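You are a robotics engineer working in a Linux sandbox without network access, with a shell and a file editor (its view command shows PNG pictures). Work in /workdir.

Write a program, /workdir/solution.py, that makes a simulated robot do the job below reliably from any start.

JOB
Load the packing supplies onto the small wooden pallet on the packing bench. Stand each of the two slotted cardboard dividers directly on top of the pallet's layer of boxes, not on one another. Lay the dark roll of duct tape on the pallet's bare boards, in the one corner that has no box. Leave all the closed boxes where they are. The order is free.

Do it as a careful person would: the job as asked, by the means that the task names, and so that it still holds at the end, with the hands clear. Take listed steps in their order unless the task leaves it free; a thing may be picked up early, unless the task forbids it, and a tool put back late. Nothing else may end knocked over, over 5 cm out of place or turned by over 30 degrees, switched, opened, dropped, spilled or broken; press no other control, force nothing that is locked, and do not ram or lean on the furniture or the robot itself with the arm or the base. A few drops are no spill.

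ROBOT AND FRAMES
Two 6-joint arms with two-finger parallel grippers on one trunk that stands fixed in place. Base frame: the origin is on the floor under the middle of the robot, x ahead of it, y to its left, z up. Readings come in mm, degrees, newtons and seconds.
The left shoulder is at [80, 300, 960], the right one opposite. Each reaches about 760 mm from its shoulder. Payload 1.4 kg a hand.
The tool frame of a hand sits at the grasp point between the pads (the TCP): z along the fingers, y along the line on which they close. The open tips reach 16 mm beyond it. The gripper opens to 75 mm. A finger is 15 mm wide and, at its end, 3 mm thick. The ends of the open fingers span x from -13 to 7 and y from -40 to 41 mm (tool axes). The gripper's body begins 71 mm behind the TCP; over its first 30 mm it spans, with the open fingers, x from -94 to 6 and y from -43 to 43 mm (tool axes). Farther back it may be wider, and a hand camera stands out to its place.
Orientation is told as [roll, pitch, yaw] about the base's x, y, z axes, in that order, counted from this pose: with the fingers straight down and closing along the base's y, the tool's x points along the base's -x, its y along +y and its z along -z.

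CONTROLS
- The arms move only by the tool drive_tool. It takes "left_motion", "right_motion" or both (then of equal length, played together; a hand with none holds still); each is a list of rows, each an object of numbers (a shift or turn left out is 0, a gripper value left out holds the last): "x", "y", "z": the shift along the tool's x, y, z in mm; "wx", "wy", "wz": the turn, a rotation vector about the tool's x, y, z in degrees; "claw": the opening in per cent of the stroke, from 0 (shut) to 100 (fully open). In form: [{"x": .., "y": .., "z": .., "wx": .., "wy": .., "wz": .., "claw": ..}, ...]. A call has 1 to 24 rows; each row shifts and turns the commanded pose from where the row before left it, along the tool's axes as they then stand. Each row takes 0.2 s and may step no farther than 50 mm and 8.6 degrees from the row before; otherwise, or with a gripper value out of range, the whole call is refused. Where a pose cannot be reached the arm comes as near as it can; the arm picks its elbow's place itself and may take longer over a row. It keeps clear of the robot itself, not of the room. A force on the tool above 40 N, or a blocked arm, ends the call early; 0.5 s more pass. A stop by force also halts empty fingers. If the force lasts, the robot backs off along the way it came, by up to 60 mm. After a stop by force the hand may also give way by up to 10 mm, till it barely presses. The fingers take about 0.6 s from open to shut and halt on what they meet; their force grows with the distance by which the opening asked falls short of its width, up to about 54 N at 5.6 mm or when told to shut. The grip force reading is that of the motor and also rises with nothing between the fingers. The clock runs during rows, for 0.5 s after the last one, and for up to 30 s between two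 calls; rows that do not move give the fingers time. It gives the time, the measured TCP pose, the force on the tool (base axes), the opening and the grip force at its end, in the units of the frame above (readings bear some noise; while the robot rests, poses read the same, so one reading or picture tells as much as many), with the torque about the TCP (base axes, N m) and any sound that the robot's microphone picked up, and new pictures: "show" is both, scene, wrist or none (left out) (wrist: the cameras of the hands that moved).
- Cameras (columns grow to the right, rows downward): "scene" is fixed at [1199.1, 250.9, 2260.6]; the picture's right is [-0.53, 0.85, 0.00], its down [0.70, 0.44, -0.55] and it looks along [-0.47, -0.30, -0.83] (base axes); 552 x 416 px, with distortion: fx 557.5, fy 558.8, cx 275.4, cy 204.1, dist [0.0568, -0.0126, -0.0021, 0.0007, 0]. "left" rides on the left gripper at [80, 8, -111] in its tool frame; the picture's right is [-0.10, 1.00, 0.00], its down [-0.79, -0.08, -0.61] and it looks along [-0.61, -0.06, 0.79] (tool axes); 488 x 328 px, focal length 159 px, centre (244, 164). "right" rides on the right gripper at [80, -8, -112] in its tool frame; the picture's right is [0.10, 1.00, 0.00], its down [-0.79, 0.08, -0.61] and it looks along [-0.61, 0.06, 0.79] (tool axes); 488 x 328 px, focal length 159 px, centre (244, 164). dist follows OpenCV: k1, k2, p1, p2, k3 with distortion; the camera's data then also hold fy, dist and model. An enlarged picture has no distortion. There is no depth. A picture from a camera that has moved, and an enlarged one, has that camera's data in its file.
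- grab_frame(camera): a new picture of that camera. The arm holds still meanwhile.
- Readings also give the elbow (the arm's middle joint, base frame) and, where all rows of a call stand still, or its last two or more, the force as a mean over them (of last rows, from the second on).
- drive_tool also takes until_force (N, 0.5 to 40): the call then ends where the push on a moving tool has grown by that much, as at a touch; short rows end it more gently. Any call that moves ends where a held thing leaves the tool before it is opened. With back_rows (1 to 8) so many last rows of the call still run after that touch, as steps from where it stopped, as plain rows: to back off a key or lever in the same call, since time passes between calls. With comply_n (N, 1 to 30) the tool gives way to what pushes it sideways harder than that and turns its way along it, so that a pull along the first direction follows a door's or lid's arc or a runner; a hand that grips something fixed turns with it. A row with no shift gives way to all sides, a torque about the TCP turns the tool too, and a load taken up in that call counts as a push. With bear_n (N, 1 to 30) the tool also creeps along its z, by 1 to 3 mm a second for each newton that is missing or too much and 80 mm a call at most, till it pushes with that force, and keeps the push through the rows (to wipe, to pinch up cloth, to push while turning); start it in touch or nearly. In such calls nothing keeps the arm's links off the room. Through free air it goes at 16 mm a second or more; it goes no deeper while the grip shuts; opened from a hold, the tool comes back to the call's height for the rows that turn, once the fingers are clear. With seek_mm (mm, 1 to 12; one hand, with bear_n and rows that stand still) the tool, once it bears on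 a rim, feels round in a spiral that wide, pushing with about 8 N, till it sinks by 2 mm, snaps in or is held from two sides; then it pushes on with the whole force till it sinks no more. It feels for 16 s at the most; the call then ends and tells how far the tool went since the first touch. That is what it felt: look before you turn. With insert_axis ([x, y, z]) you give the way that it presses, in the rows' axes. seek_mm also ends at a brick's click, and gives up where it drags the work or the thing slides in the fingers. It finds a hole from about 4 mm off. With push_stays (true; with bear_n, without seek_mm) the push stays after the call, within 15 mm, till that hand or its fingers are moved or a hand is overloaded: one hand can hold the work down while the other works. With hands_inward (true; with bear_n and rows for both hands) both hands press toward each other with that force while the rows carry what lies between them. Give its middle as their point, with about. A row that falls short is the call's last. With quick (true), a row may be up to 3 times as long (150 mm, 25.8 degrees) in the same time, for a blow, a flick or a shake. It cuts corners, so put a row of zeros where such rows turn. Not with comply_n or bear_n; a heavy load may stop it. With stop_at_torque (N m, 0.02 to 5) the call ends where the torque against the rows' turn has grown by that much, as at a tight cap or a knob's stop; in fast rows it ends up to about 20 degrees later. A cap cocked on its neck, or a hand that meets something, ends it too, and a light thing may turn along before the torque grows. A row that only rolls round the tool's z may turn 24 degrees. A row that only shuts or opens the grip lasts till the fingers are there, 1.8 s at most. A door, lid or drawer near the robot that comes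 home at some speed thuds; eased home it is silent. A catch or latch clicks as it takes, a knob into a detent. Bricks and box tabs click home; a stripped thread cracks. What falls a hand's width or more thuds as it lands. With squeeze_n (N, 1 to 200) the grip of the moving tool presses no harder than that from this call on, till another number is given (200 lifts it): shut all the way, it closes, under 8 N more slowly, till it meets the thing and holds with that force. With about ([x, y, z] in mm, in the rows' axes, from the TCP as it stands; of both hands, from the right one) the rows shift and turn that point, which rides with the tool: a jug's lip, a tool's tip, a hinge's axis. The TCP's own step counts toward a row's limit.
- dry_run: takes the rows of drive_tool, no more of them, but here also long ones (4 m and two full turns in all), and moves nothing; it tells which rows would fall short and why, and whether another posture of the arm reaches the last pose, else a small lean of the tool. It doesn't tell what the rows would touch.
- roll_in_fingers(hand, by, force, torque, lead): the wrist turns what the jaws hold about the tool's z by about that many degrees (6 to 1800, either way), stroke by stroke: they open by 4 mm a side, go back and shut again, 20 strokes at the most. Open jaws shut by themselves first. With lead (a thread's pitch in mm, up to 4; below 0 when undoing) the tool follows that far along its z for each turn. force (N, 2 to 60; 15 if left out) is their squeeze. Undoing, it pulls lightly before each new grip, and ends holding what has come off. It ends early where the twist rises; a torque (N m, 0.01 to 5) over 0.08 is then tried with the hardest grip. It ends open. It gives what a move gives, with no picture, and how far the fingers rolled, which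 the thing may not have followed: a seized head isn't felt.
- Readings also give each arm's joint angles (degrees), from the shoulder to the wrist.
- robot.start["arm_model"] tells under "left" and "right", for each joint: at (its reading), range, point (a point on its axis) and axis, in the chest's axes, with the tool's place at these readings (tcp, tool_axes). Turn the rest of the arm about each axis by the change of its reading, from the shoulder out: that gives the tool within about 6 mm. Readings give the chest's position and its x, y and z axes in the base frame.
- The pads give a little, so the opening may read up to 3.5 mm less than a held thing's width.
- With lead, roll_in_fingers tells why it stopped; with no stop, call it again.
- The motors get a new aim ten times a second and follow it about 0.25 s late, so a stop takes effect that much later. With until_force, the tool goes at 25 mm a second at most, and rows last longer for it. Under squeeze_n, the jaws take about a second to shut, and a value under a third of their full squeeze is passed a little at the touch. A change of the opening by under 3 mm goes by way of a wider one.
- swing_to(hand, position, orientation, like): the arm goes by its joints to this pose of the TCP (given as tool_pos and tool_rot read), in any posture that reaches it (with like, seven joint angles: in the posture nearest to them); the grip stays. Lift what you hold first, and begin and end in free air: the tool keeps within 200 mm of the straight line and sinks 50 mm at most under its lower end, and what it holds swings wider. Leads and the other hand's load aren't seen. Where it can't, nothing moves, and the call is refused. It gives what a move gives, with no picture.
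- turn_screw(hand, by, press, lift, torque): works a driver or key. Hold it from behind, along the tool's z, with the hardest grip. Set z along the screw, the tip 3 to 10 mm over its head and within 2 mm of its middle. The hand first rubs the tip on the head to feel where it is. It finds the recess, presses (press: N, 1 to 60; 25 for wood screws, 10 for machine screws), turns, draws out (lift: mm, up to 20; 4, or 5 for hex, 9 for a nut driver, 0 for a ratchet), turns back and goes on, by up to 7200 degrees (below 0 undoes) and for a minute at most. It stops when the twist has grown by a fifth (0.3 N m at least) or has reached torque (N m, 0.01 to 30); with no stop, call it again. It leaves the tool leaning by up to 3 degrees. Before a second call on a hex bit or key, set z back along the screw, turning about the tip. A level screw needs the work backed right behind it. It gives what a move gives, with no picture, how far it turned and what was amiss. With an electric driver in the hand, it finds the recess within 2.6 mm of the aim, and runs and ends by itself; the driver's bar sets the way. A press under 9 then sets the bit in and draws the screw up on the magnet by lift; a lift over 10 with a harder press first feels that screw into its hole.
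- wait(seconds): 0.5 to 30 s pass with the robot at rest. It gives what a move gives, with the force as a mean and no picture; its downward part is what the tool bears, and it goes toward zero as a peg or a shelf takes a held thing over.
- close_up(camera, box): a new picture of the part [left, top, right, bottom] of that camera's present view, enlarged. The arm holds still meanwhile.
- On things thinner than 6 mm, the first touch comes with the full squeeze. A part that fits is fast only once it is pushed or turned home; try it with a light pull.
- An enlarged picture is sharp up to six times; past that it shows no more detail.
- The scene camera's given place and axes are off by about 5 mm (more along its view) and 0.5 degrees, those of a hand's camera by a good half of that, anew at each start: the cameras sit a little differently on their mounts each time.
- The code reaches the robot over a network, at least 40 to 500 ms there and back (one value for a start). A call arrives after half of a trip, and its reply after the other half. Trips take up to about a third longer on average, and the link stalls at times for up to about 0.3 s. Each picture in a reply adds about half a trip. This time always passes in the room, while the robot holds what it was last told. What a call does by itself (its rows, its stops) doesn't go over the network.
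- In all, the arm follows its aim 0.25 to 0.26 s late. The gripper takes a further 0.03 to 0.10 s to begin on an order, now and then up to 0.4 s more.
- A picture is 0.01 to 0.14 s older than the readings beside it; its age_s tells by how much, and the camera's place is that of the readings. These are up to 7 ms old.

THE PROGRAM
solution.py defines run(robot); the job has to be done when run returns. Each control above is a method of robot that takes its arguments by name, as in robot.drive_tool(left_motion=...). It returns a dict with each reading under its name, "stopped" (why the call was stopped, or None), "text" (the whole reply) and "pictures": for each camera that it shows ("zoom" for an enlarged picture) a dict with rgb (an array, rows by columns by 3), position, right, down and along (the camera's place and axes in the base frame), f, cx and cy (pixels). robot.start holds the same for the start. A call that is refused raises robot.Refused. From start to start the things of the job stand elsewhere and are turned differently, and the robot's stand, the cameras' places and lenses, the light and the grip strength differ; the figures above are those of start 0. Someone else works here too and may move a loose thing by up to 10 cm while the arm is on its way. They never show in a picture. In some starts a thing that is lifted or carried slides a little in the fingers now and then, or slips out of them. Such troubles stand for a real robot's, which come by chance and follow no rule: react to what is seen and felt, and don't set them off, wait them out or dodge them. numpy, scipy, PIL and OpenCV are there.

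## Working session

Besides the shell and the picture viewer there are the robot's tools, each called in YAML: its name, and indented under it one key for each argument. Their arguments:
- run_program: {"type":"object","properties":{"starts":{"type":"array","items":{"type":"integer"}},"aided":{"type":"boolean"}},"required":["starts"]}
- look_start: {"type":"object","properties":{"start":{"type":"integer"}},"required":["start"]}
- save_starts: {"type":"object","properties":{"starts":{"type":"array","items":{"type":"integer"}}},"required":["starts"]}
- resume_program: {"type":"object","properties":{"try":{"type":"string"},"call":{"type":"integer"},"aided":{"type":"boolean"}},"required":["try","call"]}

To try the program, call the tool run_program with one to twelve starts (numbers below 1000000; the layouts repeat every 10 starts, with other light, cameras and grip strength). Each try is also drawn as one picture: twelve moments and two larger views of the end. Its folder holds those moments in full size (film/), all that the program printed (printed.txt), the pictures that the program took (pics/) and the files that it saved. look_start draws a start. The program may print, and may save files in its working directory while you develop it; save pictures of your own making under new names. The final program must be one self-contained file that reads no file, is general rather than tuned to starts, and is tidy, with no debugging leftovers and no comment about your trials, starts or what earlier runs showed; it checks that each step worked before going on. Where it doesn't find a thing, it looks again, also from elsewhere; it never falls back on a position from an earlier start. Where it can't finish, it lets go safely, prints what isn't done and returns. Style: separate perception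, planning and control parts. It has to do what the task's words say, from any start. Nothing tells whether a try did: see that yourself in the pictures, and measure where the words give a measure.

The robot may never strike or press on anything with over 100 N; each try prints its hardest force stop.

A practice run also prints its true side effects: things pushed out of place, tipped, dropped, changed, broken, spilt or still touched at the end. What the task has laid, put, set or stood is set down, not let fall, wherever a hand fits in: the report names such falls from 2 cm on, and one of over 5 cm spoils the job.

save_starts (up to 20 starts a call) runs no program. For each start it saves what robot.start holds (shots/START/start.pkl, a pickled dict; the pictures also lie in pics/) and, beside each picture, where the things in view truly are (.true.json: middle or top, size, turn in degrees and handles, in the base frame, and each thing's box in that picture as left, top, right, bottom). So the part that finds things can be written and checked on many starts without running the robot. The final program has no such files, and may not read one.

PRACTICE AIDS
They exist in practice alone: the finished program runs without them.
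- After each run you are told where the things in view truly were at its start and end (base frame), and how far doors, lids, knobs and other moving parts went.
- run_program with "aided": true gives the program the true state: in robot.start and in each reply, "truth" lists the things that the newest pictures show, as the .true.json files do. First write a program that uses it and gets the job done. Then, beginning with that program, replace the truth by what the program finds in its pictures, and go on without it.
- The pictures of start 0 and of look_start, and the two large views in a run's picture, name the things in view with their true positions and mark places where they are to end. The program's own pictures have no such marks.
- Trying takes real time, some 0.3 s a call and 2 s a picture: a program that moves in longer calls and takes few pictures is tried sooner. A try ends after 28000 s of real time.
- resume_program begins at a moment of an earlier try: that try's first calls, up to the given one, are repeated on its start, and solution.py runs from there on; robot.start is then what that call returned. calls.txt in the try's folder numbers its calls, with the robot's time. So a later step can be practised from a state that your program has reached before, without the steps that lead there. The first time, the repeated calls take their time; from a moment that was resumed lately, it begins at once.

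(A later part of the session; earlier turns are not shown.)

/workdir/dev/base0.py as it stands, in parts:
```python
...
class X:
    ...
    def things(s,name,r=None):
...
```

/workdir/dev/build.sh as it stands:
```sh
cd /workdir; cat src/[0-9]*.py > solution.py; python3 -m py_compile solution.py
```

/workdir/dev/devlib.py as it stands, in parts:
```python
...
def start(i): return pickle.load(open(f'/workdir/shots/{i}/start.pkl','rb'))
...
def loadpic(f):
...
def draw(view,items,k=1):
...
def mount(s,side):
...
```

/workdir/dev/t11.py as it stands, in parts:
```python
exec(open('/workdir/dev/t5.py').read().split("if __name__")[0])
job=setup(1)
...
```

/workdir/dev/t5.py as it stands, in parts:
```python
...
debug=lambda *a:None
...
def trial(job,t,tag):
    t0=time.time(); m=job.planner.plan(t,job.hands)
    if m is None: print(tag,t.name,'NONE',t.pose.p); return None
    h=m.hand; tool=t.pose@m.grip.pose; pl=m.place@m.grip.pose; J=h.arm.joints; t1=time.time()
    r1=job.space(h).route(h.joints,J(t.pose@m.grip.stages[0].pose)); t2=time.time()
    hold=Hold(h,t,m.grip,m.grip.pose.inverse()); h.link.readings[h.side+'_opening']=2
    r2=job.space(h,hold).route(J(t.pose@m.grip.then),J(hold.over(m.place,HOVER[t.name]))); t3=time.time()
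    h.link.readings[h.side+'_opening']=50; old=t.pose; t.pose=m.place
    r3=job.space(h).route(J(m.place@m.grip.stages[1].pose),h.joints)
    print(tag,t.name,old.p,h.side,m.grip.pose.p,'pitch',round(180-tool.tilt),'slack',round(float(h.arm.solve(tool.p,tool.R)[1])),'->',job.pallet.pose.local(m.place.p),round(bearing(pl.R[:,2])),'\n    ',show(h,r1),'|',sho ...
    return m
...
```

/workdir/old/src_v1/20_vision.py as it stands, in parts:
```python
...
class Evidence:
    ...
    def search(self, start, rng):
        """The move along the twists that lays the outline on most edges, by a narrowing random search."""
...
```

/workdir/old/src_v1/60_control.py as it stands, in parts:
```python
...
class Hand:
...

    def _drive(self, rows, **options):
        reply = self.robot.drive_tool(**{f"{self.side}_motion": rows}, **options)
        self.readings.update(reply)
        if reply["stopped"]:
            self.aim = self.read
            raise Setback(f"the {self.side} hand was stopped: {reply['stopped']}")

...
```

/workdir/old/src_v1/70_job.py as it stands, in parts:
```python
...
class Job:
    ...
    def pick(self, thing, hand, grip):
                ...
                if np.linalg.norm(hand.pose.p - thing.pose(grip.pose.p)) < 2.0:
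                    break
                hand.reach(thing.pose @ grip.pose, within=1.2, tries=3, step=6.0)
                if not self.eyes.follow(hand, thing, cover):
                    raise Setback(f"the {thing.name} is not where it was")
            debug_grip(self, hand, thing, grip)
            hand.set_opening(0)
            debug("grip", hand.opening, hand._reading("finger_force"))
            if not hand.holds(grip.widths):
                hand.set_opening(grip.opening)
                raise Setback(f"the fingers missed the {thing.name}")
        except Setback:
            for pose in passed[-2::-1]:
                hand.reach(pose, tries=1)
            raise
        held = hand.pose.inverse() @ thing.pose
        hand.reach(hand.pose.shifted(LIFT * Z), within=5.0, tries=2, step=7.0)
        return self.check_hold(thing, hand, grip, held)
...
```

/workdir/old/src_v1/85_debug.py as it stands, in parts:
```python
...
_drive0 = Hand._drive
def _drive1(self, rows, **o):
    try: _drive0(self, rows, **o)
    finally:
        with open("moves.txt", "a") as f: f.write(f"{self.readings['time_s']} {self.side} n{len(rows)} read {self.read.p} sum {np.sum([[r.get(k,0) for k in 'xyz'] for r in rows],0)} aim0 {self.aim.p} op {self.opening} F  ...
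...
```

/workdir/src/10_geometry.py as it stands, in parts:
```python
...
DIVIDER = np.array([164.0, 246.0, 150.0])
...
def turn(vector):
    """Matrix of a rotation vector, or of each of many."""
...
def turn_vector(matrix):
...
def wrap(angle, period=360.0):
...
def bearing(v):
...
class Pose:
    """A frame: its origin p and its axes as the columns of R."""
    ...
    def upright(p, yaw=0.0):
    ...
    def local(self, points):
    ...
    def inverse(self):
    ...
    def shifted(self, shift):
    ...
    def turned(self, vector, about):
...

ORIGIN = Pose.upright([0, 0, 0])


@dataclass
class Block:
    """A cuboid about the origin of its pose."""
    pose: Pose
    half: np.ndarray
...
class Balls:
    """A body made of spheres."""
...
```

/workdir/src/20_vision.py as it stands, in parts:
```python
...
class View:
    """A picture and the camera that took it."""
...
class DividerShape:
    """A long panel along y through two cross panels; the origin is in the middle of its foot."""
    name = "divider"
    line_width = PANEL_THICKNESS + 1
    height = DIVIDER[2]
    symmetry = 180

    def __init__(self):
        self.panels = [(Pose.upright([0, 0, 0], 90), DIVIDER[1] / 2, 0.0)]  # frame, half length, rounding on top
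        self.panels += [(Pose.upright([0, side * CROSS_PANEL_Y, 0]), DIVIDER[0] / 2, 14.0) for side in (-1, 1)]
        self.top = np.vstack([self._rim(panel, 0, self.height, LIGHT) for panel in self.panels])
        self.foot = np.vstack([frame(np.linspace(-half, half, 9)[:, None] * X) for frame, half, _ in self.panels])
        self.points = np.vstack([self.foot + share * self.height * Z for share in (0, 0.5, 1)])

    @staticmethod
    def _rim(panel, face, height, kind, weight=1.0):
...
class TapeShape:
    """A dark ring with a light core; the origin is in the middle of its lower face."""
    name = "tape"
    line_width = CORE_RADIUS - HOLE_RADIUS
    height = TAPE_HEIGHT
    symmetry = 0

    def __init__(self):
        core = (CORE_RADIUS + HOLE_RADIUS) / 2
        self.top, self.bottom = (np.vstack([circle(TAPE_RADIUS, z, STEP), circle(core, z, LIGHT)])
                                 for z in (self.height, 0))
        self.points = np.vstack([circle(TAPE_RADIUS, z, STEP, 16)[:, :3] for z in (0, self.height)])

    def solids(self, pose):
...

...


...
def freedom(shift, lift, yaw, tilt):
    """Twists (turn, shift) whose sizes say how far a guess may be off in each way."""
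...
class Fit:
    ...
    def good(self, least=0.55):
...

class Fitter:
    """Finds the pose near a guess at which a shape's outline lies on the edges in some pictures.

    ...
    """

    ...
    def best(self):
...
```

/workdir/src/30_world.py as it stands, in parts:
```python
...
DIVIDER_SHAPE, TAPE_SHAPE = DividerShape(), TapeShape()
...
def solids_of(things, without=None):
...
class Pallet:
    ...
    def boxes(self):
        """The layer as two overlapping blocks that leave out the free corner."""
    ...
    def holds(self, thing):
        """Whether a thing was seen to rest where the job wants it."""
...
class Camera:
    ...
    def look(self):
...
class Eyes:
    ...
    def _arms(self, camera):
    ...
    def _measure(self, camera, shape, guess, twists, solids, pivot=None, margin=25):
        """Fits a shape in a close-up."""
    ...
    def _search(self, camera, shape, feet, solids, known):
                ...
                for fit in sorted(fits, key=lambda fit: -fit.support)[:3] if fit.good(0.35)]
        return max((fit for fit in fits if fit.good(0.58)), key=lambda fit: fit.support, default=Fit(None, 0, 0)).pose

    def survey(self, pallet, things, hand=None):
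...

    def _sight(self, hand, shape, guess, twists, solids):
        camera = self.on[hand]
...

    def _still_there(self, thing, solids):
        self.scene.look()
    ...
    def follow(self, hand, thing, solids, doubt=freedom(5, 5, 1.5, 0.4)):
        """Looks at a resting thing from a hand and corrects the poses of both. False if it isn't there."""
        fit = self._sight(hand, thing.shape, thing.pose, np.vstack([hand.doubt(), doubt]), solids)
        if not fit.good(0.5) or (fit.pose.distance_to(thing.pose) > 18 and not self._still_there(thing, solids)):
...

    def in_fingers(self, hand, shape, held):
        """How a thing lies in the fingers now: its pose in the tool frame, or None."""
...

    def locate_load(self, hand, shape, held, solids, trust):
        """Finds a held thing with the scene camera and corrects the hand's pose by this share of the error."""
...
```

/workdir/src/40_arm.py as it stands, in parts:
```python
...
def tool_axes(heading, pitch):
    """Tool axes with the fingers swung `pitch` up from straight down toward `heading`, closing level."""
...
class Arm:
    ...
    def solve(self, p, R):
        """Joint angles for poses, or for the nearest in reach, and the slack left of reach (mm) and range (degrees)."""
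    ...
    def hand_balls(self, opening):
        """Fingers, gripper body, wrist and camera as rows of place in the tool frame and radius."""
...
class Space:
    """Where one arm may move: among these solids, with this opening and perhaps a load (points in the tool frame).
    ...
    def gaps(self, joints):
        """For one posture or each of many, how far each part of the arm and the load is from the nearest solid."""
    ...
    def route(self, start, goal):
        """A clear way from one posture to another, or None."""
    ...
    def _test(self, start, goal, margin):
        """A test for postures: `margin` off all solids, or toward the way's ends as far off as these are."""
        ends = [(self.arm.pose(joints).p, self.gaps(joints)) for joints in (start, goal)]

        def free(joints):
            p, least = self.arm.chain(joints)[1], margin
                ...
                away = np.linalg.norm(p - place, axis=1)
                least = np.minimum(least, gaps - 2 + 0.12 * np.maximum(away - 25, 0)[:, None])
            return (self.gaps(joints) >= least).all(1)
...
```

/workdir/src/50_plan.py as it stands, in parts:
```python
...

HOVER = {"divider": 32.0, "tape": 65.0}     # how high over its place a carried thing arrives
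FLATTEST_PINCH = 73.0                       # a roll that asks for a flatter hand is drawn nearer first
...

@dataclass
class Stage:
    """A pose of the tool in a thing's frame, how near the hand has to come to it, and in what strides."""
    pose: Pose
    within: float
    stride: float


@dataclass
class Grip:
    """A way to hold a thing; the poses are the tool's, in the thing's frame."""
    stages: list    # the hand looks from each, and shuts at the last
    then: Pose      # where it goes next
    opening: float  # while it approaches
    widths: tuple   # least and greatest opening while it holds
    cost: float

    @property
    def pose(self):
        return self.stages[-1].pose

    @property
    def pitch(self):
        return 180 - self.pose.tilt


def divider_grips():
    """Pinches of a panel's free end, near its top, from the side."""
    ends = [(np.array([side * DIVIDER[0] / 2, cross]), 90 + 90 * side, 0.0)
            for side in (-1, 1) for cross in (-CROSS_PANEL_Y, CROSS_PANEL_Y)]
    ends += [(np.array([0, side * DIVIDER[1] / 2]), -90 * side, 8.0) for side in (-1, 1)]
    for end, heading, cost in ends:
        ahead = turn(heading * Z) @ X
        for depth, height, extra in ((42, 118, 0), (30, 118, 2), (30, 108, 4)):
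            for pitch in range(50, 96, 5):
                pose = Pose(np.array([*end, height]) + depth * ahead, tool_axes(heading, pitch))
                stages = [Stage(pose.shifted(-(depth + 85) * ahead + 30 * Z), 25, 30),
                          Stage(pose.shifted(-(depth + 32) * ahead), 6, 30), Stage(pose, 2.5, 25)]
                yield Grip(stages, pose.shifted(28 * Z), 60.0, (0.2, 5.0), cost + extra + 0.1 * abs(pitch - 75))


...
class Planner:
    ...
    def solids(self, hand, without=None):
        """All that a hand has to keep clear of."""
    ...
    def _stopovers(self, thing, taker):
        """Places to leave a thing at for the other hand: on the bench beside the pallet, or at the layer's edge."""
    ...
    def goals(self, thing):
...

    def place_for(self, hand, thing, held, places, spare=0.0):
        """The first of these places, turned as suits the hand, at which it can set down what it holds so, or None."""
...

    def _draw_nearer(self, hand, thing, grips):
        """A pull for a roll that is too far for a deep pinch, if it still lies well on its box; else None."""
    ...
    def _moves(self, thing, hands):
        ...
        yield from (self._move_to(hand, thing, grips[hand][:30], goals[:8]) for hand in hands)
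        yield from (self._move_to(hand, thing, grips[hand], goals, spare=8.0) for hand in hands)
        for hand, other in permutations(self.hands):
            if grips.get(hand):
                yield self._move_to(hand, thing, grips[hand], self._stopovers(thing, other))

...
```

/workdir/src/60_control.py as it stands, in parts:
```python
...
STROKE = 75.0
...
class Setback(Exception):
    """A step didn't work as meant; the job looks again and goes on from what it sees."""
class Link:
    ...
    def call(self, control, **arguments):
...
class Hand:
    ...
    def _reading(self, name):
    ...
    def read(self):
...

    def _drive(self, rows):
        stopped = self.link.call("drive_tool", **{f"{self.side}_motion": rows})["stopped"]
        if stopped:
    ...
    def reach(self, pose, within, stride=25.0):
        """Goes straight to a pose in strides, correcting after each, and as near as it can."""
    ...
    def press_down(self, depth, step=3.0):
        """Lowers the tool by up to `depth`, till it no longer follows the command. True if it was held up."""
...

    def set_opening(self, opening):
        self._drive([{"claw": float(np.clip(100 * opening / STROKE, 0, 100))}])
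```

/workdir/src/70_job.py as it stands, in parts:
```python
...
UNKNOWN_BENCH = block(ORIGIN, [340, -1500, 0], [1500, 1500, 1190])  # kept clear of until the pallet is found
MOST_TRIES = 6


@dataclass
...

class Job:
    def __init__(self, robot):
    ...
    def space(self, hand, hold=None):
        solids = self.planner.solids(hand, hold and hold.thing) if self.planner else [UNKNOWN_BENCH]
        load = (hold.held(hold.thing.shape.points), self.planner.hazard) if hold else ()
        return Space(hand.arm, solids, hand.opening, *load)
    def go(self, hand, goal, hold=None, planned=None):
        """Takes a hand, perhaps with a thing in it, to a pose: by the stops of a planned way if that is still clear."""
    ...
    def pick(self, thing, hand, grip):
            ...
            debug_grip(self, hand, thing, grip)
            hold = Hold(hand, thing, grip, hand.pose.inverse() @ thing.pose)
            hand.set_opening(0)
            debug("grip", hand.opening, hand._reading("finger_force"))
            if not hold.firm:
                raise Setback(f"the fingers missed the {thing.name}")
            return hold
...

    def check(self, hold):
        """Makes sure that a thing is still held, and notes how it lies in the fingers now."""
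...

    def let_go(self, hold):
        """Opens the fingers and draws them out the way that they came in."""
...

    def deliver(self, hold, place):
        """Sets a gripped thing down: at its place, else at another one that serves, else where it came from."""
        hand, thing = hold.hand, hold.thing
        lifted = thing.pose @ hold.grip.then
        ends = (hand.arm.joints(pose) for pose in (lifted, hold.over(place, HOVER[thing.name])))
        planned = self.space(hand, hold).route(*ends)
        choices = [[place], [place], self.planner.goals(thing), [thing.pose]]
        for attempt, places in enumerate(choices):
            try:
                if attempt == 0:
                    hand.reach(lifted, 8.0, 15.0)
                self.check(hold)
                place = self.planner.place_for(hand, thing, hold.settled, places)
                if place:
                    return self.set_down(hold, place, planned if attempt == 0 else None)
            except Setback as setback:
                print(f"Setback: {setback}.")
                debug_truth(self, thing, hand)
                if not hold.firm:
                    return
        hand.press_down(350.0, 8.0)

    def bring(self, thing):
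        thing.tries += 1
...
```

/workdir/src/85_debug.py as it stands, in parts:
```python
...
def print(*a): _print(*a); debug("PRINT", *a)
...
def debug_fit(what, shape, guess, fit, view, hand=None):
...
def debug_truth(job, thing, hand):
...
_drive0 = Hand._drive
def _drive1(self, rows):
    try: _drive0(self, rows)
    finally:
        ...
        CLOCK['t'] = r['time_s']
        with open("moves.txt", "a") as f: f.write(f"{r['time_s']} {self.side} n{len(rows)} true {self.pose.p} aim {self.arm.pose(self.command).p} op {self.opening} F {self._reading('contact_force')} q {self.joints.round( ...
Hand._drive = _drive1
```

View /workdir/dev/v.png

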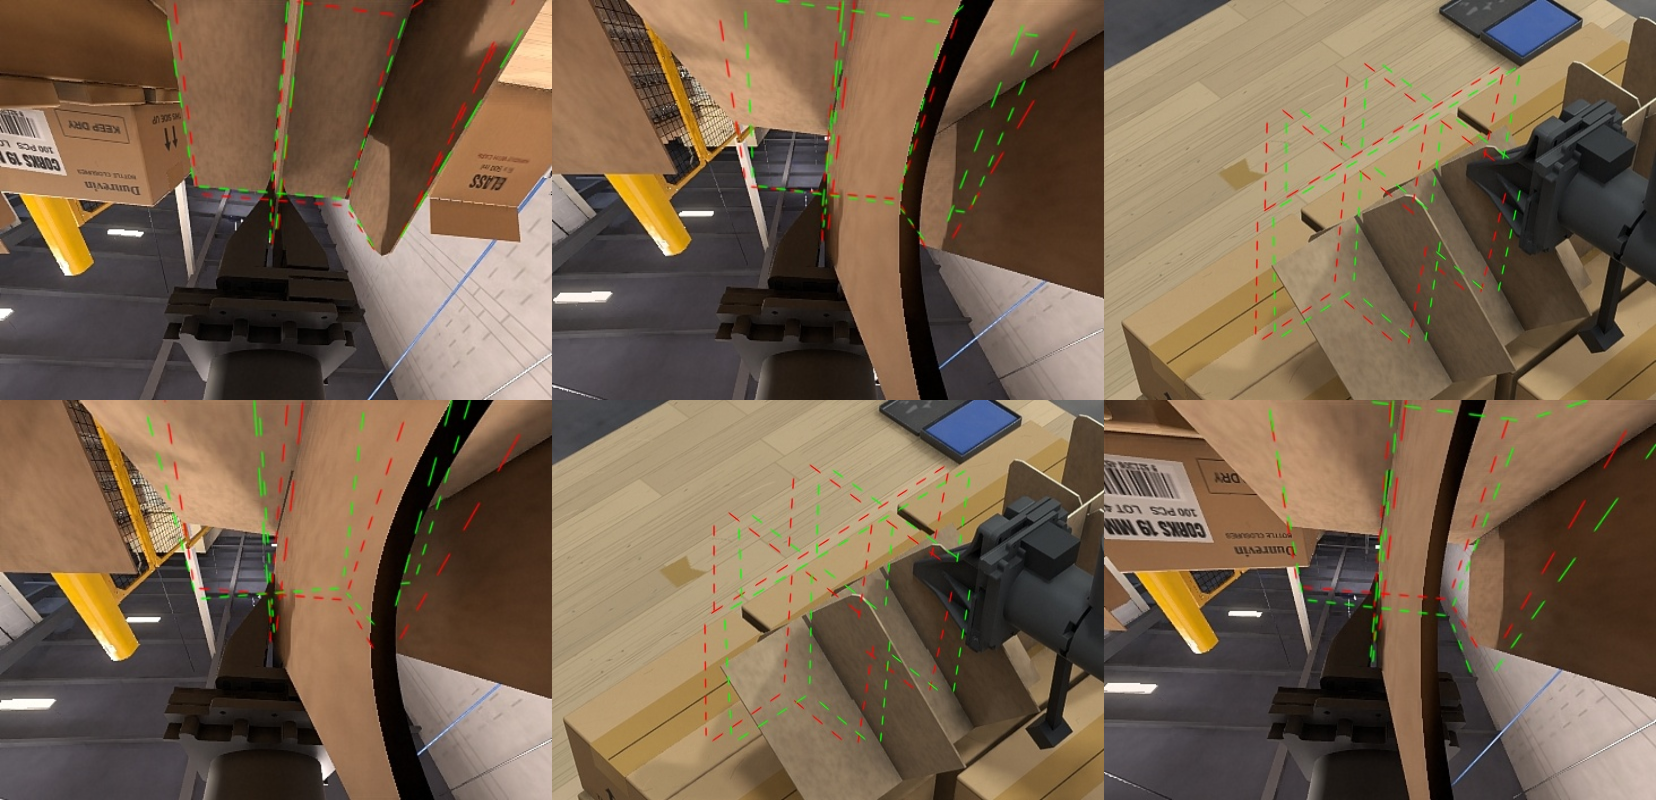

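```bash
cd /workdir && python3 - <<'E'
def sub(p,a,b,n=1):
    s=open(p).read(); assert s.count(a)>=1,(p,a); open(p,'w').write(s.replace(a,b) if n==0 else s.replace(a,b,n))
def between(p,a,b,new):
    s=open(p).read(); i=s.index(a); j=s.index(b,i) if b else len(s); open(p,'w').write(s[:i]+new+s[j:])

sub('src/10_geometry.py','''ORIGIN = Pose.upright([0, 0, 0])
''','''ORIGIN = Pose.upright([0, 0, 0])


def swung(held, angle):
    """A thing's pose in the tool frame after it has swung down about the line on which the fingers close."""
    return held.turned(angle * Y, ORIGIN.p)
''')
sub('src/20_vision.py','''    height = DIVIDER[2]
    symmetry = 180
''','''    height = DIVIDER[2]
    symmetry = 180
    swings = (17, 34, 51)  # how far it may swing down in a pinch
''')
sub('src/20_vision.py','''    symmetry = 0
''','''    symmetry = 0
    swings = ()
''')
between('src/30_world.py','    def _sight(','    def _still_there','''    def _sight(self, hand, shape, guess, twists, solids=()):
        """Fits a shape in the newest picture of a hand's camera."""
        camera = self.on[hand]
        fit = Fitter(shape, guess, [camera.whole], twists, [*solids, *self._arms(camera)], hand.pose.p).best()
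        debug_fit("sight", shape, guess, fit, camera.whole, hand)
        return fit

''')
sub('src/30_world.py','''        fit = self._sight(hand, thing.shape, thing.pose, np.vstack''','''        self.on[hand].look()
        fit = self._sight(hand, thing.shape, thing.pose, np.vstack''')
between('src/30_world.py','    def in_fingers(','    def locate_load','''    def in_fingers(self, hand, shape, held, solids):
        """How a thing lies in the fingers now: its pose in the tool frame, or None.

        If it has swung so far that it blinds the hand's camera, the scene camera tells the angle.
        """
        guesses, twists = [hand.pose @ swung(held, angle) for angle in (0, *shape.swings)], freedom(7, 7, 6, 6)
        self.on[hand].look()
        fits = [self._sight(hand, shape, guesses[0], twists)]
        if not fits[0].good(0.7):
            fits += [self._sight(hand, shape, guess, twists) for guess in guesses[1:]]
        fit = best_of(fits, 0.55)
        if fit:
            return hand.pose.inverse() @ fit.pose
        self.scene.look()
        fit = best_of([self._measure(self.scene, shape, guess, twists, solids, hand.pose.p, 40) for guess in guesses], 0.5)
        return fit and swung(held, turn_vector(hand.pose.R.T @ fit.pose.R @ held.R.T)[1])

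''')
sub('src/30_world.py','''        return max((fit for fit in fits if fit.good(0.58)), key=lambda fit: fit.support, default=Fit(None, 0, 0)).pose
''','''        fit = best_of(fits, 0.58)
        return fit and fit.pose
''')
sub('src/20_vision.py','''class Fitter:''','''def best_of(fits, least):
    """The best of the fits that have this much support, or None."""
    return max((fit for fit in fits if fit.good(least)), key=lambda fit: fit.support, default=None)


class Fitter:''')

sub('src/40_arm.py','''        ends = [(self.arm.pose(joints).p, self.gaps(joints)) for joints in (start, goal)]
''','''        ends = [(self.arm.pose(joints).p, self.gaps(joints)) for joints in (start, goal)]
        growth = np.r_[np.full(len(ends[0][1]) - len(self.load), 0.12), np.full(len(self.load), 0.3)]
''')
sub('src/40_arm.py',"gaps - 2 + 0.12 * np.maximum","gaps - 2 + growth * np.maximum")

p='src/50_plan.py'
sub(p,'"divider": 32.0','"divider": 46.0')
sub(p,"((42, 118, 0), (30, 118, 2), (30, 108, 4))","((53, 120, 0), (42, 118, 3), (30, 118, 9), (30, 108, 12))")
sub(p,'''@dataclass
class Move:''','''@dataclass
class Hold:
    """A thing in a hand."""
    hand: object
    thing: Thing
    grip: Grip
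    held: Pose  # the thing's pose in the tool frame

    @property
    def pose(self):
        return self.hand.pose @ self.held

    @property
    def swing(self):
        """How far the thing will still hang when it lands.

        The hand levels a thing that has swung down in the fingers, but not by pointing upward, which would put
        its camera on the boxes.
        """
        return max(min(self.grip.pose.tilt, 92) - self.held.inverse().tilt, 0)

    @property
    def settled(self):
        """The thing's pose in the tool frame once it rests."""
        return swung(self.held, -self.swing)

    def envelope(self):
        """Points in the tool frame that the thing takes up, or would if it swung; those may come nearer to things."""
        points, up = self.thing.shape.points, 15 * self.held.R[:, 2]
        swings = [swung(self.settled, angle)(points[points[:, 2] == 0]) + up for angle in self.thing.shape.swings]
        return np.vstack([self.held(points), *swings])

    def landing(self, place, swing):
        """The tool pose at which the thing, hanging by `swing`, has its lowest point where that is to rest."""
        tool = place @ self.settled.inverse()
        resting, hanging = (tool(swung(self.settled, angle)(self.thing.shape.points)) for angle in (0, swing))
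        return tool.shifted((resting - hanging)[hanging[:, 2].argmin()])

    def over(self, place, height=None):
        """The tool pose that holds the thing so high over its landing, or as high as it arrives."""
        return self.landing(place, self.swing).shifted((height or HOVER[self.thing.name]) * Z)


@dataclass
class Move:''')
between(p,'    def place_for(','    def _draw_nearer','''    def place_for(self, hold, places, spare=0.0):
        """The first of these places, turned as suits the hand, at which it can set down what it holds, or None."""
        arm, tools = hold.hand.arm, (hold.landing(ORIGIN, 0), hold.over(ORIGIN))
        space = Space(arm, self.solids(hold.hand, hold.thing), 50.0)
        spins = turn(np.arange(0, 360, hold.thing.shape.symmetry or 5)[:, None] * Z)
        R = np.reshape([place.R for place in places], (-1, 1, 3, 3)) @ spins
        p = np.reshape([place.p for place in places], (-1, 1, 3)) + [R @ tool.p for tool in tools]
        joints, slack = arm.solve(p, R @ tools[0].R)
        askew, slack = np.abs(wrap(bearing(R @ tools[0].R[:, 2]) - bearing(p[0] - arm.base))), slack.min(0)
        in_reach = np.flatnonzero((slack > 6 + spare).any(1))
        for k in in_reach[::len(in_reach) // 60 + 1]:
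            gap = space.gaps(joints[:, k]).min((0, 2))
            usable = (slack[k] > 6 + spare) & (gap > 3 + spare)
            if usable.any():
                merit = np.minimum(slack[k], 20) + np.minimum(gap, 25) - 0.2 * askew[k]
                return Pose(places[k].p, R[k, np.where(usable, merit, -np.inf).argmax()])
        return None

    def choices(self, hold, place):
        """Lists of places for a held thing: the planned one, others that serve, then any to take it up again from."""
        yield from ([place], [place])
        yield from (self.goals(hold.thing) for _ in range(2))
        yield self._stopovers(hold.thing, hold.hand) + [hold.thing.pose]

    def _move_to(self, hand, thing, grips, places, spare=0.0):
        for grip in grips:
            place = self.place_for(Hold(hand, thing, grip, grip.pose.inverse()), places, spare)
            if place:
                return Move(hand, grip, place)
        return None

''')
sub(p,"grips[hand], goals, spare=8.0","grips[hand][::2], goals, spare=8.0")
sub(p,"grips[hand], self._stopovers","grips[hand][::2], self._stopovers")

p='src/60_control.py'
sub(p,'''    def _drive(self, rows):
        stopped = self.link.call("drive_tool", **{f"{self.side}_motion": rows})["stopped"]''','''    def _drive(self, rows, **options):
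        stopped = self.link.call("drive_tool", **{f"{self.side}_motion": rows}, **options)["stopped"]''')
between(p,'    def set_opening(',None,'''    def set_opening(self, opening, squeeze=200.0):
        self._drive([{"claw": float(np.clip(100 * opening / STROKE, 0, 100))}], squeeze_n=squeeze)


''')
sub('src/85_debug.py','''def _drive1(self, rows):
    try: _drive0(self, rows)''','''def _drive1(self, rows, **o):
    try: _drive0(self, rows, **o)''')
sub('src/85_debug.py','op {self.opening} F','op {self.opening} ff {self._reading("finger_force")} F'.replace('"',"'"))

p='src/70_job.py'
between(p,'@dataclass\nclass Hold','class Job','')
sub(p,"load = (hold.held(hold.thing.shape.points), self.planner.hazard) if hold else ()","load = (hold.envelope(), self.planner.hazard) if hold else ()")
sub(p,'''            hold = Hold(hand, thing, grip, hand.pose.inverse() @ thing.pose)
''','''            hold = Hold(hand, thing, grip, hand.pose.inverse() @ thing.pose)
''')
sub(p,"if not hold.firm:\n                raise Setback(f\"the fingers","if not hand.holds(grip.widths):\n                raise Setback(f\"the fingers")
between(p,'    def check(','    def let_go','''    def cover(self, thing):
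        """What may hide a thing from the scene camera, apart from the arms."""
        return self.pallet.boxes() + solids_of(self.things, thing)

    def check(self, hold):
        """Makes sure that a thing is still held, and notes how it lies in the fingers now."""
        hand, thing = hold.hand, hold.thing
        if not hand.holds(hold.grip.widths):
            raise Setback(f"the {thing.name} slipped out")
        held = self.eyes.in_fingers(hand, thing.shape, hold.held, self.cover(thing))
        if held is None:
            raise Setback(f"the {thing.name} doesn't show in the fingers")
        hold.held = held
        debug("held", hold.hand.opening, hold.pose.tilt, hold.held.inverse().p, "pitch", 180 - hold.held.inverse().tilt, "swing", hold.swing)

    def set_down(self, hold, place, planned):
        """Carries a held thing over its place and lowers it under the cameras' eyes."""
        hand, thing, swing, sightings = hold.hand, hold.thing, hold.swing, 0
        self.go(hand, hold.over(place), hold, planned)
        debug_provoke(self, hold)
        for height in (HOVER[thing.name] - 10, HOVER[thing.name] / 2, 8.0):
            self.check(hold)
            if hold.swing > swing + 10:
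                raise Setback(f"the {thing.name} has swung down in the fingers")
            sightings += self.eyes.locate_load(hand, thing.shape, hold.held, self.cover(thing), 1 / (sightings + 1))
            debug("hover", hold.pose.p - place.p, hold.pose.tilt)
            hand.reach(hold.over(place, height), 2.5, 15.0)
        if hold.swing > 8:
            self.roll_upright(hold, place)
        touched = hand.press_down(hand.pose.p[2] - hold.landing(place, 0).p[2] + 16)
        debug("down", touched, hold.pose.p - place.p)
        debug_truth(self, thing, hand)

    def roll_upright(self, hold, place):
        """Stands a hanging thing on its lowest edge and leads it back over that edge in a light grip."""
        hold.hand.press_down(20.0)
        hold.hand.set_opening(0, LIGHT_SQUEEZE)
        for swing in np.linspace(hold.swing, 3, int(hold.swing / 6) + 2)[1:]:
            hold.hand.reach(hold.landing(place, swing), 6.0, 15.0)
            debug("roll", swing, hold.hand.pose.p - hold.landing(place, swing).p)
            debug_truth(self, hold.thing, hold.hand)

''')
between(p,'    def deliver(','    def bring','''    def deliver(self, hold, place):
        """Lifts a gripped thing and sets it down: at its place, else at another, else straight below the hand."""
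        hand, thing = hold.hand, hold.thing
        lifted = thing.pose @ hold.grip.then
        planned = self.space(hand, hold).route(hand.arm.joints(lifted), hand.arm.joints(hold.over(place)))
        for attempt, places in enumerate(self.planner.choices(hold, place)):
            try:
                if attempt == 0:
                    hand.reach(lifted, 8.0, 15.0)
                self.check(hold)
                place = self.planner.place_for(hold, places)
                if place:
                    return self.set_down(hold, place, planned if attempt == 0 else None)
            except Setback as setback:
                print(f"Setback: {setback}.")
                debug_truth(self, thing, hand)
                if not hand.holds(hold.grip.widths):
                    return
        hand.press_down(350.0, 8.0)

''')
sub(p,"MOST_TRIES = 6\n","MOST_TRIES = 6\nLIGHT_SQUEEZE = 10.0\n")
open('src/85_debug.py','a').write('''
PROVOKE = []
def debug_provoke(job, hold):
    if PROVOKE and hold.thing.shape is DIVIDER_SHAPE:
        n = PROVOKE.pop(0)
        if not n: return
        h = hold.hand
        h.reach(h.pose.shifted([-25, 0, 20]), 5.0)
        for k in n:
            h.set_opening(0, k); h.link.call("wait", seconds=0.5); debug("provoked", k, h.opening, h._reading("finger_force")); debug_truth(job, hold.thing, h)
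        h.set_opening(0)


''')
sub('dev/t5.py','hold.over(m.place,HOVER[t.name])','hold.over(m.place)')
E
sh dev/build.sh; python3 dev/t11.py; python3 dev/t5.py 0 1 4 5; ls runs/015_start55/pics | sed -n '55,100p' | tr '\n' ' '
```

```text
[ 510. -300.]  r85>[0, -140, 0]y0| r65>[60, 140, 0]y0| l42| l46| l48| l50 1
[ 560. -200.]  l75>[40, 180, 0]y-45| r85>[0, -140, 0]y0| l50| l54| l56| l56 1
[ 560. -250.]  r95>[0, -140, 0]y0| r75>[60, 140, 0]y0| l50| l54| l56| l58 1
[ 560. -350.]  r75>[0, -140, 0]y0| r75>[60, 140, 0]y0| l52| l58| l62| l64 1
[ 610. -200.]  l75>[0, 200, 0]y-45 r75>[-20, -180, 0]y-135| r95>[60, 70, 0]y0| l62| l64| l68| l68 2
[ 610. -250.]  r95>[0, -140, 0]y0| r80>[60, 130, 0]y0| l62| l66| l68| l70 1
[ 610. -300.]  r85>[0, -140, 0]y0| r80>[60, 140, 0]y0| l62| l68| l70| l74 1
[ 610. -350.]  r80>[0, -140, 0]y0| r80>[60, 140, 0]y0| l64| l70| l74| l72hook l68 1
[ 660. -200.]  NONE| l95>[40, 180, 0]y-45| l74| l72hook l68| l76hook l72| l74hook l74 2
[ 660. -250.]  NONE| r90>[60, 140, 0]y0| l74| l74hook l70| l74hook l74| l76hook l76 2
[ 660. -300.]  r95>[0, -140, 0]y0| r90>[60, 140, 0]y0| l74| l74hook l72| l76hook l76| l78hook l78 1
[ 660. -350.]  r85>[0, -140, 0]y0| r85>[60, 130, 0]y0| l70hook l68| l74hook l74| l78hook l78| NONE 1
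[ 710. -250.]  NONE| r95>[60, 80, 0]y0| NONE| NONE| NONE| NONE 2
[ 710. -300.]  r95>[-60, -140, 0]y0| r95>[60, 80, 0]y0| NONE| NONE| NONE| NONE 1
0 divider [ 520.  180. 1010.] right [-29. -41. 120.] pitch 85 slack 29 -> [   0. -140.    0.] 0 
     [[338, -305, 1226]] n56 | [[531, 156, 1089], [551, 100, 1115], [576, 12, 1138], [601, -239, 1154]] n54 tilt 2 minx 520 maxz 1154 | [] n20 [0.3 0.5 3.7 0. ]
0 divider [520. 180. 860.] right [-29. -41. 120.] pitch 80 slack 31 -> [ 60. 140.   0.] 0 
     [[362, -284, 1173]] n58 | [[522, 122, 1036], [502, 60, 1134], [622, -107, 1134]] n45 tilt 2 minx 502 maxz 1134 | [[503, -265, 1201]] n38 [0.5 0.5 3.5 0.4]
0 tape [730. 151. 970.] left [-12.8 -42.9  45.9] pitch 68 slack 19 -> [-138.  205. -110.] -51 
     [[333, 479, 1250]] n48 | [[505, 106, 993], [442, 9, 999]] n38 tilt 0 minx 442 maxz 1025 | [[372, 154, 1129]] n55 [0.1 0.4 1.2 0.5]
1 divider [ 520.  230. 1010.] right [-40. -41. 118.] pitch 95 slack 22 -> [   0. -140.    0.] 0 
     [[351, -270, 1249]] n60 | [[545, 211, 1083], [571, 82, 1141], [586, -147, 1176]] n55 tilt 3 minx 520 maxz 1176 | [[435, -461, 1208]] n22 [0.3 0.4 4.3 0.4]
1 divider [520. 230. 860.] right [-29. -41. 120.] pitch 80 slack 29 -> [ 60. 130.   0.] 0 
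     [[344, -308, 1183]] n65 | [[506, 184, 1022], [487, 156, 1070], [528, 70, 1136], [617, -59, 1133]] n44 tilt 2 minx 487 maxz 1136 | [[458, -270, 1196]] n39 [0.5 0.3 2.2 0.4]
1 tape [729. 265. 970.] left [ -6.2 -44.5  44.8] pitch 64 slack 21 -> [-138.  205. -110.] -46 
     [[427, 420, 1202]] n41 | [[515, 173, 987], [446, 66, 1019]] n40 tilt 0 minx 446 maxz 1026 | [[402, 172, 1114]] n52 [0.1 0.3 1.2 0.3]
4 divider [ 470.  180. 1010.] right [-29. -41. 120.] pitch 80 slack 27 -> [   0. -140.    0.] 0 
     [[320, -306, 1231]] n59 | [[503, 116, 1128], [533, -152, 1133], [538, -307, 1141]] n53 tilt 6 minx 470 maxz 1141 | [] n17 [0.4 0.3 3.8 0. ]
4 divider [470. 180. 860.] right [-29. -41. 120.] pitch 75 slack 29 -> [ 60. 140.   0.] 0 
     [[341, -285, 1177]] n60 | [[464, 88, 1070], [484, 19, 1119], [561, -80, 1118]] n41 tilt 3 minx 464 maxz 1119 | [[440, -278, 1200]] n34 [0.5 0.4 5.4 0.4]
4 tape [684. 214. 970.] left [-12.6 -43.8  44.8] pitch 56 slack 28 -> [-138.  205. -110.] -51 
     [[342, 448, 1245]] n43 | [[484, 117, 992], [382, 25, 1008]] n38 tilt 0 minx 382 maxz 1026 | [[349, 218, 1246]] n57 [0.1 0.3 1.3 0.8]
5 divider [ 570.  180. 1010.] right [-29. -41. 120.] pitch 95 slack 31 -> [   0. -140.    0.] 0 
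     [[358, -309, 1234]] n56 | [[591, 111, 1127], [634, -32, 1134], [663, -371, 1134]] n52 tilt 2 minx 570 maxz 1134 | [] n25 [0.4 0.4 3.9 0. ]
5 divider [570. 180. 860.] right [-29. -41. 120.] pitch 90 slack 34 -> [ 60. 140.   0.] 0 
     [[361, -327, 1187]] n60 | [[574, 180, 967], [559, 49, 1123], [636, -58, 1138], [703, -140, 1127]] n47 tilt 0 minx 559 maxz 1138 | [[503, -303, 1207]] n39 [0.5 0.4 3.4 0.4]
078_zoom.json 078_zoom.png 088_right.json 088_right.png 089_scene.json 089_scene.png 090_zoom.json 090_zoom.png 093_right.json 093_right.png 094_scene.json 094_scene.png 095_zoom.json 095_zoom.png 106_zoom.json 106_zoom.png 113_scene.json 113_scene.png 114_zoom.json 114_zoom.png 115_zoom.json 115_zoom.png 116_zoom.json 116_zoom.png 123_right.json 123_right.png 127_right.json 127_right.png 132_right.json 132_right.png 137_right.json 137_right.png 139_zoom.json 139_zoom.png 144_right.json 144_right.png 152_right.json 152_right.png 153_scene.json 153_scene.png 154_zoom.json 154_zoom.png 158_zoom.json 158_zoom.png 160_right.json 160_right.png Traceback (most recent call last):
  File "/workdir/dev/t5.py", line 35, in <module>
    for t in job.things: trial(job,t,i)
                         ~~~~~^^^^^^^^^
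  File "/workdir/dev/t5.py", line 24, in trial
    h=m.hand; tool=t.pose@m.grip.pose; pl=m.place@m.grip.pose; J=h.arm.joints; t1=time.time()
                                          ~~~~~~~^~~~~~~~~~~~
TypeError: unsupported operand type(s) for @: 'NoneType' and 'Pose'
```

```bash
cd /workdir && sed -i 's/(30, 118, 9), (30, 108, 12))/(30, 118, 9), (20, 108, 15))/' src/50_plan.py && sed -i 's/    h=m.hand; tool=/    if not m.place: print(tag,"hook"); return\n    h=m.hand; tool=/' dev/t5.py && sh dev/build.sh && python3 dev/t11.py; ls runs/015_start55/pics | grep png | sed -n '44,66p' | tr '\n' ' '
cat > dev/t14.py <<'E'
exec(open('/workdir/dev/devlib.py').read())
s=start(5); arm,m=mount(s,'right'); d='/workdir/runs/015_start55/pics/'
held=Pose(np.array([-50.4,-40.7,121.8]),tool_axes(0,85)).inverse(); ims=[]
for n in sys.argv[1:]:
    v=View(loadpic(d+n+'_right.png')); tool=v.pose@m.inverse(); b=arm.hand_balls(1)[:-2]; F=Balls(tool(b[:,:3]),b[:,3])
    fits=[Fitter(DIVIDER_SHAPE,tool@swung(held,a),[v],freedom(7,7,6,6),[F],tool.p).best() for a in (0,17,34,51)]
    print(n,[(round(f.support,2),round(f.extent),round(180-(f.pose.inverse()@tool).tilt),f.pose.local(tool.p).round()) for f in fits])
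    ims.append(draw(v,[(DIVIDER_SHAPE,max(fits,key=lambda f:f.support).pose,(0,255,0))]))
cv2.imwrite('/workdir/dev/v.png',np.hstack(ims))
E
```

```text
[ 510. -300.]  r85>[0, -140, 0]y0| r65>[60, 140, 0]y0| l42| l46| l48| l50 1
[ 560. -200.]  l75>[40, 180, 0]y-45| r85>[0, -140, 0]y0| l50| l54| l56| l56 2
[ 560. -250.]  r95>[0, -140, 0]y0| r75>[60, 140, 0]y0| l50| l54| l56| l58 1
[ 560. -350.]  r75>[0, -140, 0]y0| r75>[60, 140, 0]y0| l52| l58| l62| l64 1
[ 610. -200.]  l75>[0, 200, 0]y-45 r75>[-20, -180, 0]y-135| r95>[60, 70, 0]y0| l62| l64| l68| l68 2
[ 610. -250.]  r95>[0, -140, 0]y0| r80>[60, 130, 0]y0| l62| l66| l68| l70 1
[ 610. -300.]  r85>[0, -140, 0]y0| r80>[60, 140, 0]y0| l62| l68| l70| l74 1
[ 610. -350.]  r80>[0, -140, 0]y0| r80>[60, 140, 0]y0| l64| l70| l74| l72hook l68 1
[ 660. -200.]  NONE| l95>[40, 180, 0]y-45| l74| l72hook l68| l76hook l72| l74hook l74 2
[ 660. -250.]  r95>[-40, -140, 0]y0| r90>[60, 90, 0]y0| l74| l74hook l70| l74hook l74| l76hook l76 1
[ 660. -300.]  r95>[0, -140, 0]y0| r90>[60, 140, 0]y0| l74| l74hook l72| l76hook l76| l78hook l78 1
[ 660. -350.]  r85>[0, -140, 0]y0| r85>[60, 130, 0]y0| l70hook l68| l74hook l74| l78hook l78| NONE 1
[ 710. -250.]  NONE| r95>[60, 80, 0]y0| NONE| NONE| NONE| NONE 2
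[ 710. -300.]  r95>[0, -140, 0]y0| r95>[60, 140, 0]y0| NONE| NONE| NONE| NONE 1
139_zoom.png 144_right.png 152_right.png 153_scene.png 154_zoom.png 158_zoom.png 160_right.png 162_zoom.png 165_right.png 168_right.png 169_scene.png 170_zoom.png 174_zoom.png 176_right.png 182_right.png 183_scene.png 184_zoom.png 189_zoom.png 203_scene.png 204_zoom.png 205_zoom.png 206_zoom.png 207_zoom.png 
```

```bash
cd /workdir && python3 dev/t14.py 152 160 168 176
```

```text
152 [(np.float64(0.2), 38, 76, array([-62., -40., 125.])), (np.float64(0.3), 26, 97, array([-50., -39., 114.])), (np.float64(0.88), 16, 139, array([-50., -42., 129.])), (np.float64(0.88), 16, 139, array([-51., -41., 128.]))]
160 [(np.float64(0.22), 34, 81, array([-64., -39., 121.])), (np.float64(0.3), 25, 104, array([-32., -41., 113.])), (np.float64(0.45), 18, 137, array([-53., -39., 143.])), (np.float64(0.89), 16, 139, array([-51., -41., 127.]))]
168 [(np.float64(0.28), 26, 82, array([-39., -39., 121.])), (np.float64(0.31), 24, 101, array([-39., -40., 116.])), (np.float64(0.71), 19, 138, array([-51., -41., 130.])), (np.float64(0.75), 17, 139, array([-51., -42., 127.]))]
176 [(np.float64(0.25), 34, 81, array([-56., -38., 124.])), (np.float64(0.32), 27, 93, array([-55., -40., 110.])), (np.float64(0.86), 17, 139, array([-50., -41., 129.])), (np.float64(0.89), 17, 139, array([-51., -41., 128.]))]
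```

View /workdir/dev/v.png

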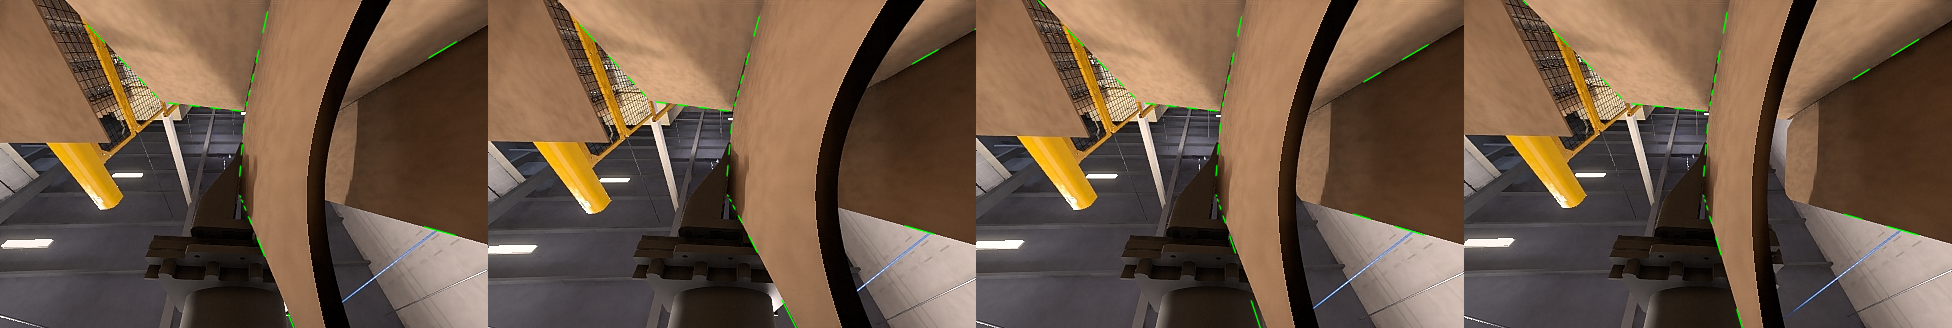

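```bash
cd /workdir && python3 - <<'E'
import glob,re,collections
S=collections.defaultdict(list)
for f in sorted(glob.glob('runs/01[2-5]_*/debug.txt')):
    L=open(f).read().split('\n')
    for a,b in zip(L,L[1:]):
        if ' held ' in b and ' sight ' in a:
            m=re.search(r'sight (\d+) (\w+) .* s ([\d.-]+) n (\d+)',a); S[m[2]].append((float(m[3]),int(m[4]),f.split('/')[1],m[1]))
for k,v in S.items(): print(k,len(v),sorted(v)[:14],sorted(v,key=lambda x:x[1])[:3])
E
grep -h "plan tape\|TRUE (\[7\|grip [0-9]" runs/015_start{5,15}/debug.txt | cut -c1-120
```

```text
divider 263 [(0.2, 35, '015_start55', '31'), (0.2, 38, '015_start55', '29'), (0.25, 35, '015_start55', '35'), (0.27, 30, '015_start55', '36'), (0.28, 26, '015_start55', '33'), (0.37, 27, '015_start55', '32'), (0.65, 27, '012_start31', '55'), (0.67, 29, '012_start37', '26'), (0.67, 36, '012_start36', '24'), (0.68, 29, '012_start37', '25'), (0.68, 29, '012_start37', '27'), (0.69, 26, '012_start31', '52'), (0.69, 29, '012_start37', '28'), (0.69, 29, '012_start38', '26')] [(0.8, 24, '012_start31', '10'), (0.78, 24, '012_start31', '11'), (0.8, 24, '012_start31', '12')]
tape 108 [(0.71, 31, '012_start33', '66'), (0.74, 30, '012_start34', '41'), (0.74, 30, '014_start26', '49'), (0.75, 30, '012_start34', '45'), (0.76, 30, '012_start34', '43'), (0.76, 30, '014_start44', '57'), (0.76, 30, '014_start44', '59'), (0.76, 31, '012_start33', '61'), (0.76, 31, '012_start33', '62'), (0.76, 31, '012_start33', '64'), (0.77, 30, '012_start36', '40'), (0.77, 30, '015_start15', '56'), (0.77, 32, '014_start41', '49'), (0.78, 30, '012_start36', '44')] [(0.95, 29, '014_start48', '60'), (0.85, 29, '014_start48', '61'), (0.84, 29, '014_start48', '63')]
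103 grip 0.60 53.80
202 grip 0.60 54.20
265 plan tape [779.4 200.9 965.1] left [-15.9   2.2  50.1] pitch 74.00 None None
278 plan tape [772.9 202.2 962.2] left [-21.7   3.   51.1] pitch 70.00 None None
302 TRUE ([776.0, 200.0, 994.0], -90.0, 0)
307 grip 0.00 38.30
335 plan tape [763.2 203.3 964.6] left [ -8.2 -44.   48. ] pitch 74.00 [523.8 -94.1 955.3] -29.97
349 plan tape [757.1 204.3 961.3] left [ -8.9 -43.9  47.3] pitch 72.00 [523.8 -94.1 955.3] -29.97
372 TRUE ([760.0, 202.0, 994.0], -90.0, 0)
377 grip 23.40 54.30
83 grip 0.70 53.90
152 grip 0.70 54.20
195 plan tape [779.1 196.9 968.8] left [-11.6   1.7  49.7] pitch 76.00 None None
205 plan tape [769.3 198.2 964.6] left [-21.7   3.1  51.1] pitch 70.00 None None
225 TRUE ([776.0, 200.0, 994.0], -90.0, 0)
227 grip 0.00 36.40
249 plan tape [760.8 199.2 968.6] left [ -8.1 -44.1  48. ] pitch 74.00 [527.1 -97.6 960.7] -29.95
259 plan tape [752.5 200.8 963.9] left [ -8.9 -43.9  47.3] pitch 72.00 [527.1 -97.6 960.7] -29.95
276 TRUE ([758.0, 202.0, 994.0], -89.0, 0)
278 grip 22.70 53.80
```

```bash
cd /workdir && awk '$1>583 && $1<602' runs/015_start55/moves.txt | cut -c1-330; cp solution.py /tmp/sol.py; sed -i 's/^PROVOKE = \[\]/PROVOKE = [[6, 3, 2], [3, 1]]/' solution.py
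```

```text
583.6 left n2 true [ 738.6  157.7 1005.9] aim [ 741.5  163.1 1015.2] op 57.8 F [-3.8, 0.1, -0.5] q [10.76, 51.67, 48.27, 6.73, 84.66, -2.04] lead [-0.63, 0.56, -2.73, 1.66, -0.52, 0.23]  []
588.1 left n1 true [ 739.1  159.8 1007.6] aim [ 741.1  162.7 1015.2] op 24.1 F [0.2, -0.2, -0.1] q [10.51, 51.61, 48.24, 6.52, 84.58, -1.88] lead [-0.37, 0.62, -2.7, 1.88, -0.44, 0.07]  []
591.2 left n3 true [ 734.5  158.5 1008.4] aim [ 734.1  161.6 1026.3] op 23.9 F [5.1, -1.0, -0.3] q [10.78, 50.66, 49.16, 7.34, 84.83, -2.3] lead [-0.25, -0.57, -2.38, 2.17, 0.04, 0.13]  []
592.9 left n4 true [ 727.6  162.1 1011.3] aim [ 731.6  166.2 1046.7] op 23.8 F [17.1, -2.3, 0.9] q [10.57, 49.41, 49.42, 9.94, 84.88, -1.87] lead [-0.31, -1.03, -3.17, 0.52, 0.37, 0.03]  []
595.0 left n4 true [ 727.7  161.1 1051.7] aim [ 729.8  163.2 1069.2] op 0.0 F [-9.4, 2.3, -3.8] q [10.76, 46.66, 48.97, 8.58, 85.23, -2.19] lead [-0.03, 0.06, -2.8, 1.17, 0.69, -0.23]  []
596.1 left n6 true [ 727.5  161.3 1049.3] aim [ 727.5  161.3 1049.3] op 0.0 F [-4.9, 0.9, -2.8] q [10.74, 46.55, 49.64, 8.14, 85.2, -2.14] lead [0.0, 0.0, 0.0, 0.0, 0.0, 0.0] stopped in row 1 (left hand): the held thing left the tool; the commanded pose is now the measured one []
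598.2 left n1 true [ 727.6  161.1 1051.7] aim [ 727.5  161.3 1049.3] op 49.7 F [-6.4, 1.8, -1.2] q [10.74, 46.64, 49.01, 8.58, 85.2, -2.05] lead [-0.01, -0.09, 0.63, -0.44, 0.01, -0.09]  []
599.4 left n1 true [ 728.   163.5 1071.3] aim [ 729.   164.1 1058.8] op 49.7 F [-11.4, 2.0, -4.0] q [10.58, 47.61, 43.02, 13.26, 85.27, -2.4] lead [-0.03, 1.31, -0.9, 1.23, 0.15, 0.05]  []
601.0 left n3 true [ 709.9  167.2 1079.9] aim [ 707.9  168.9 1085.4] op 49.7 F [8.4, -2.0, 3.1] q [10.49, 42.68, 48.38, 14.47, 85.1, -2.22] lead [-0.15, -1.54, 2.33, -1.85, -0.06, 0.24]  []
```

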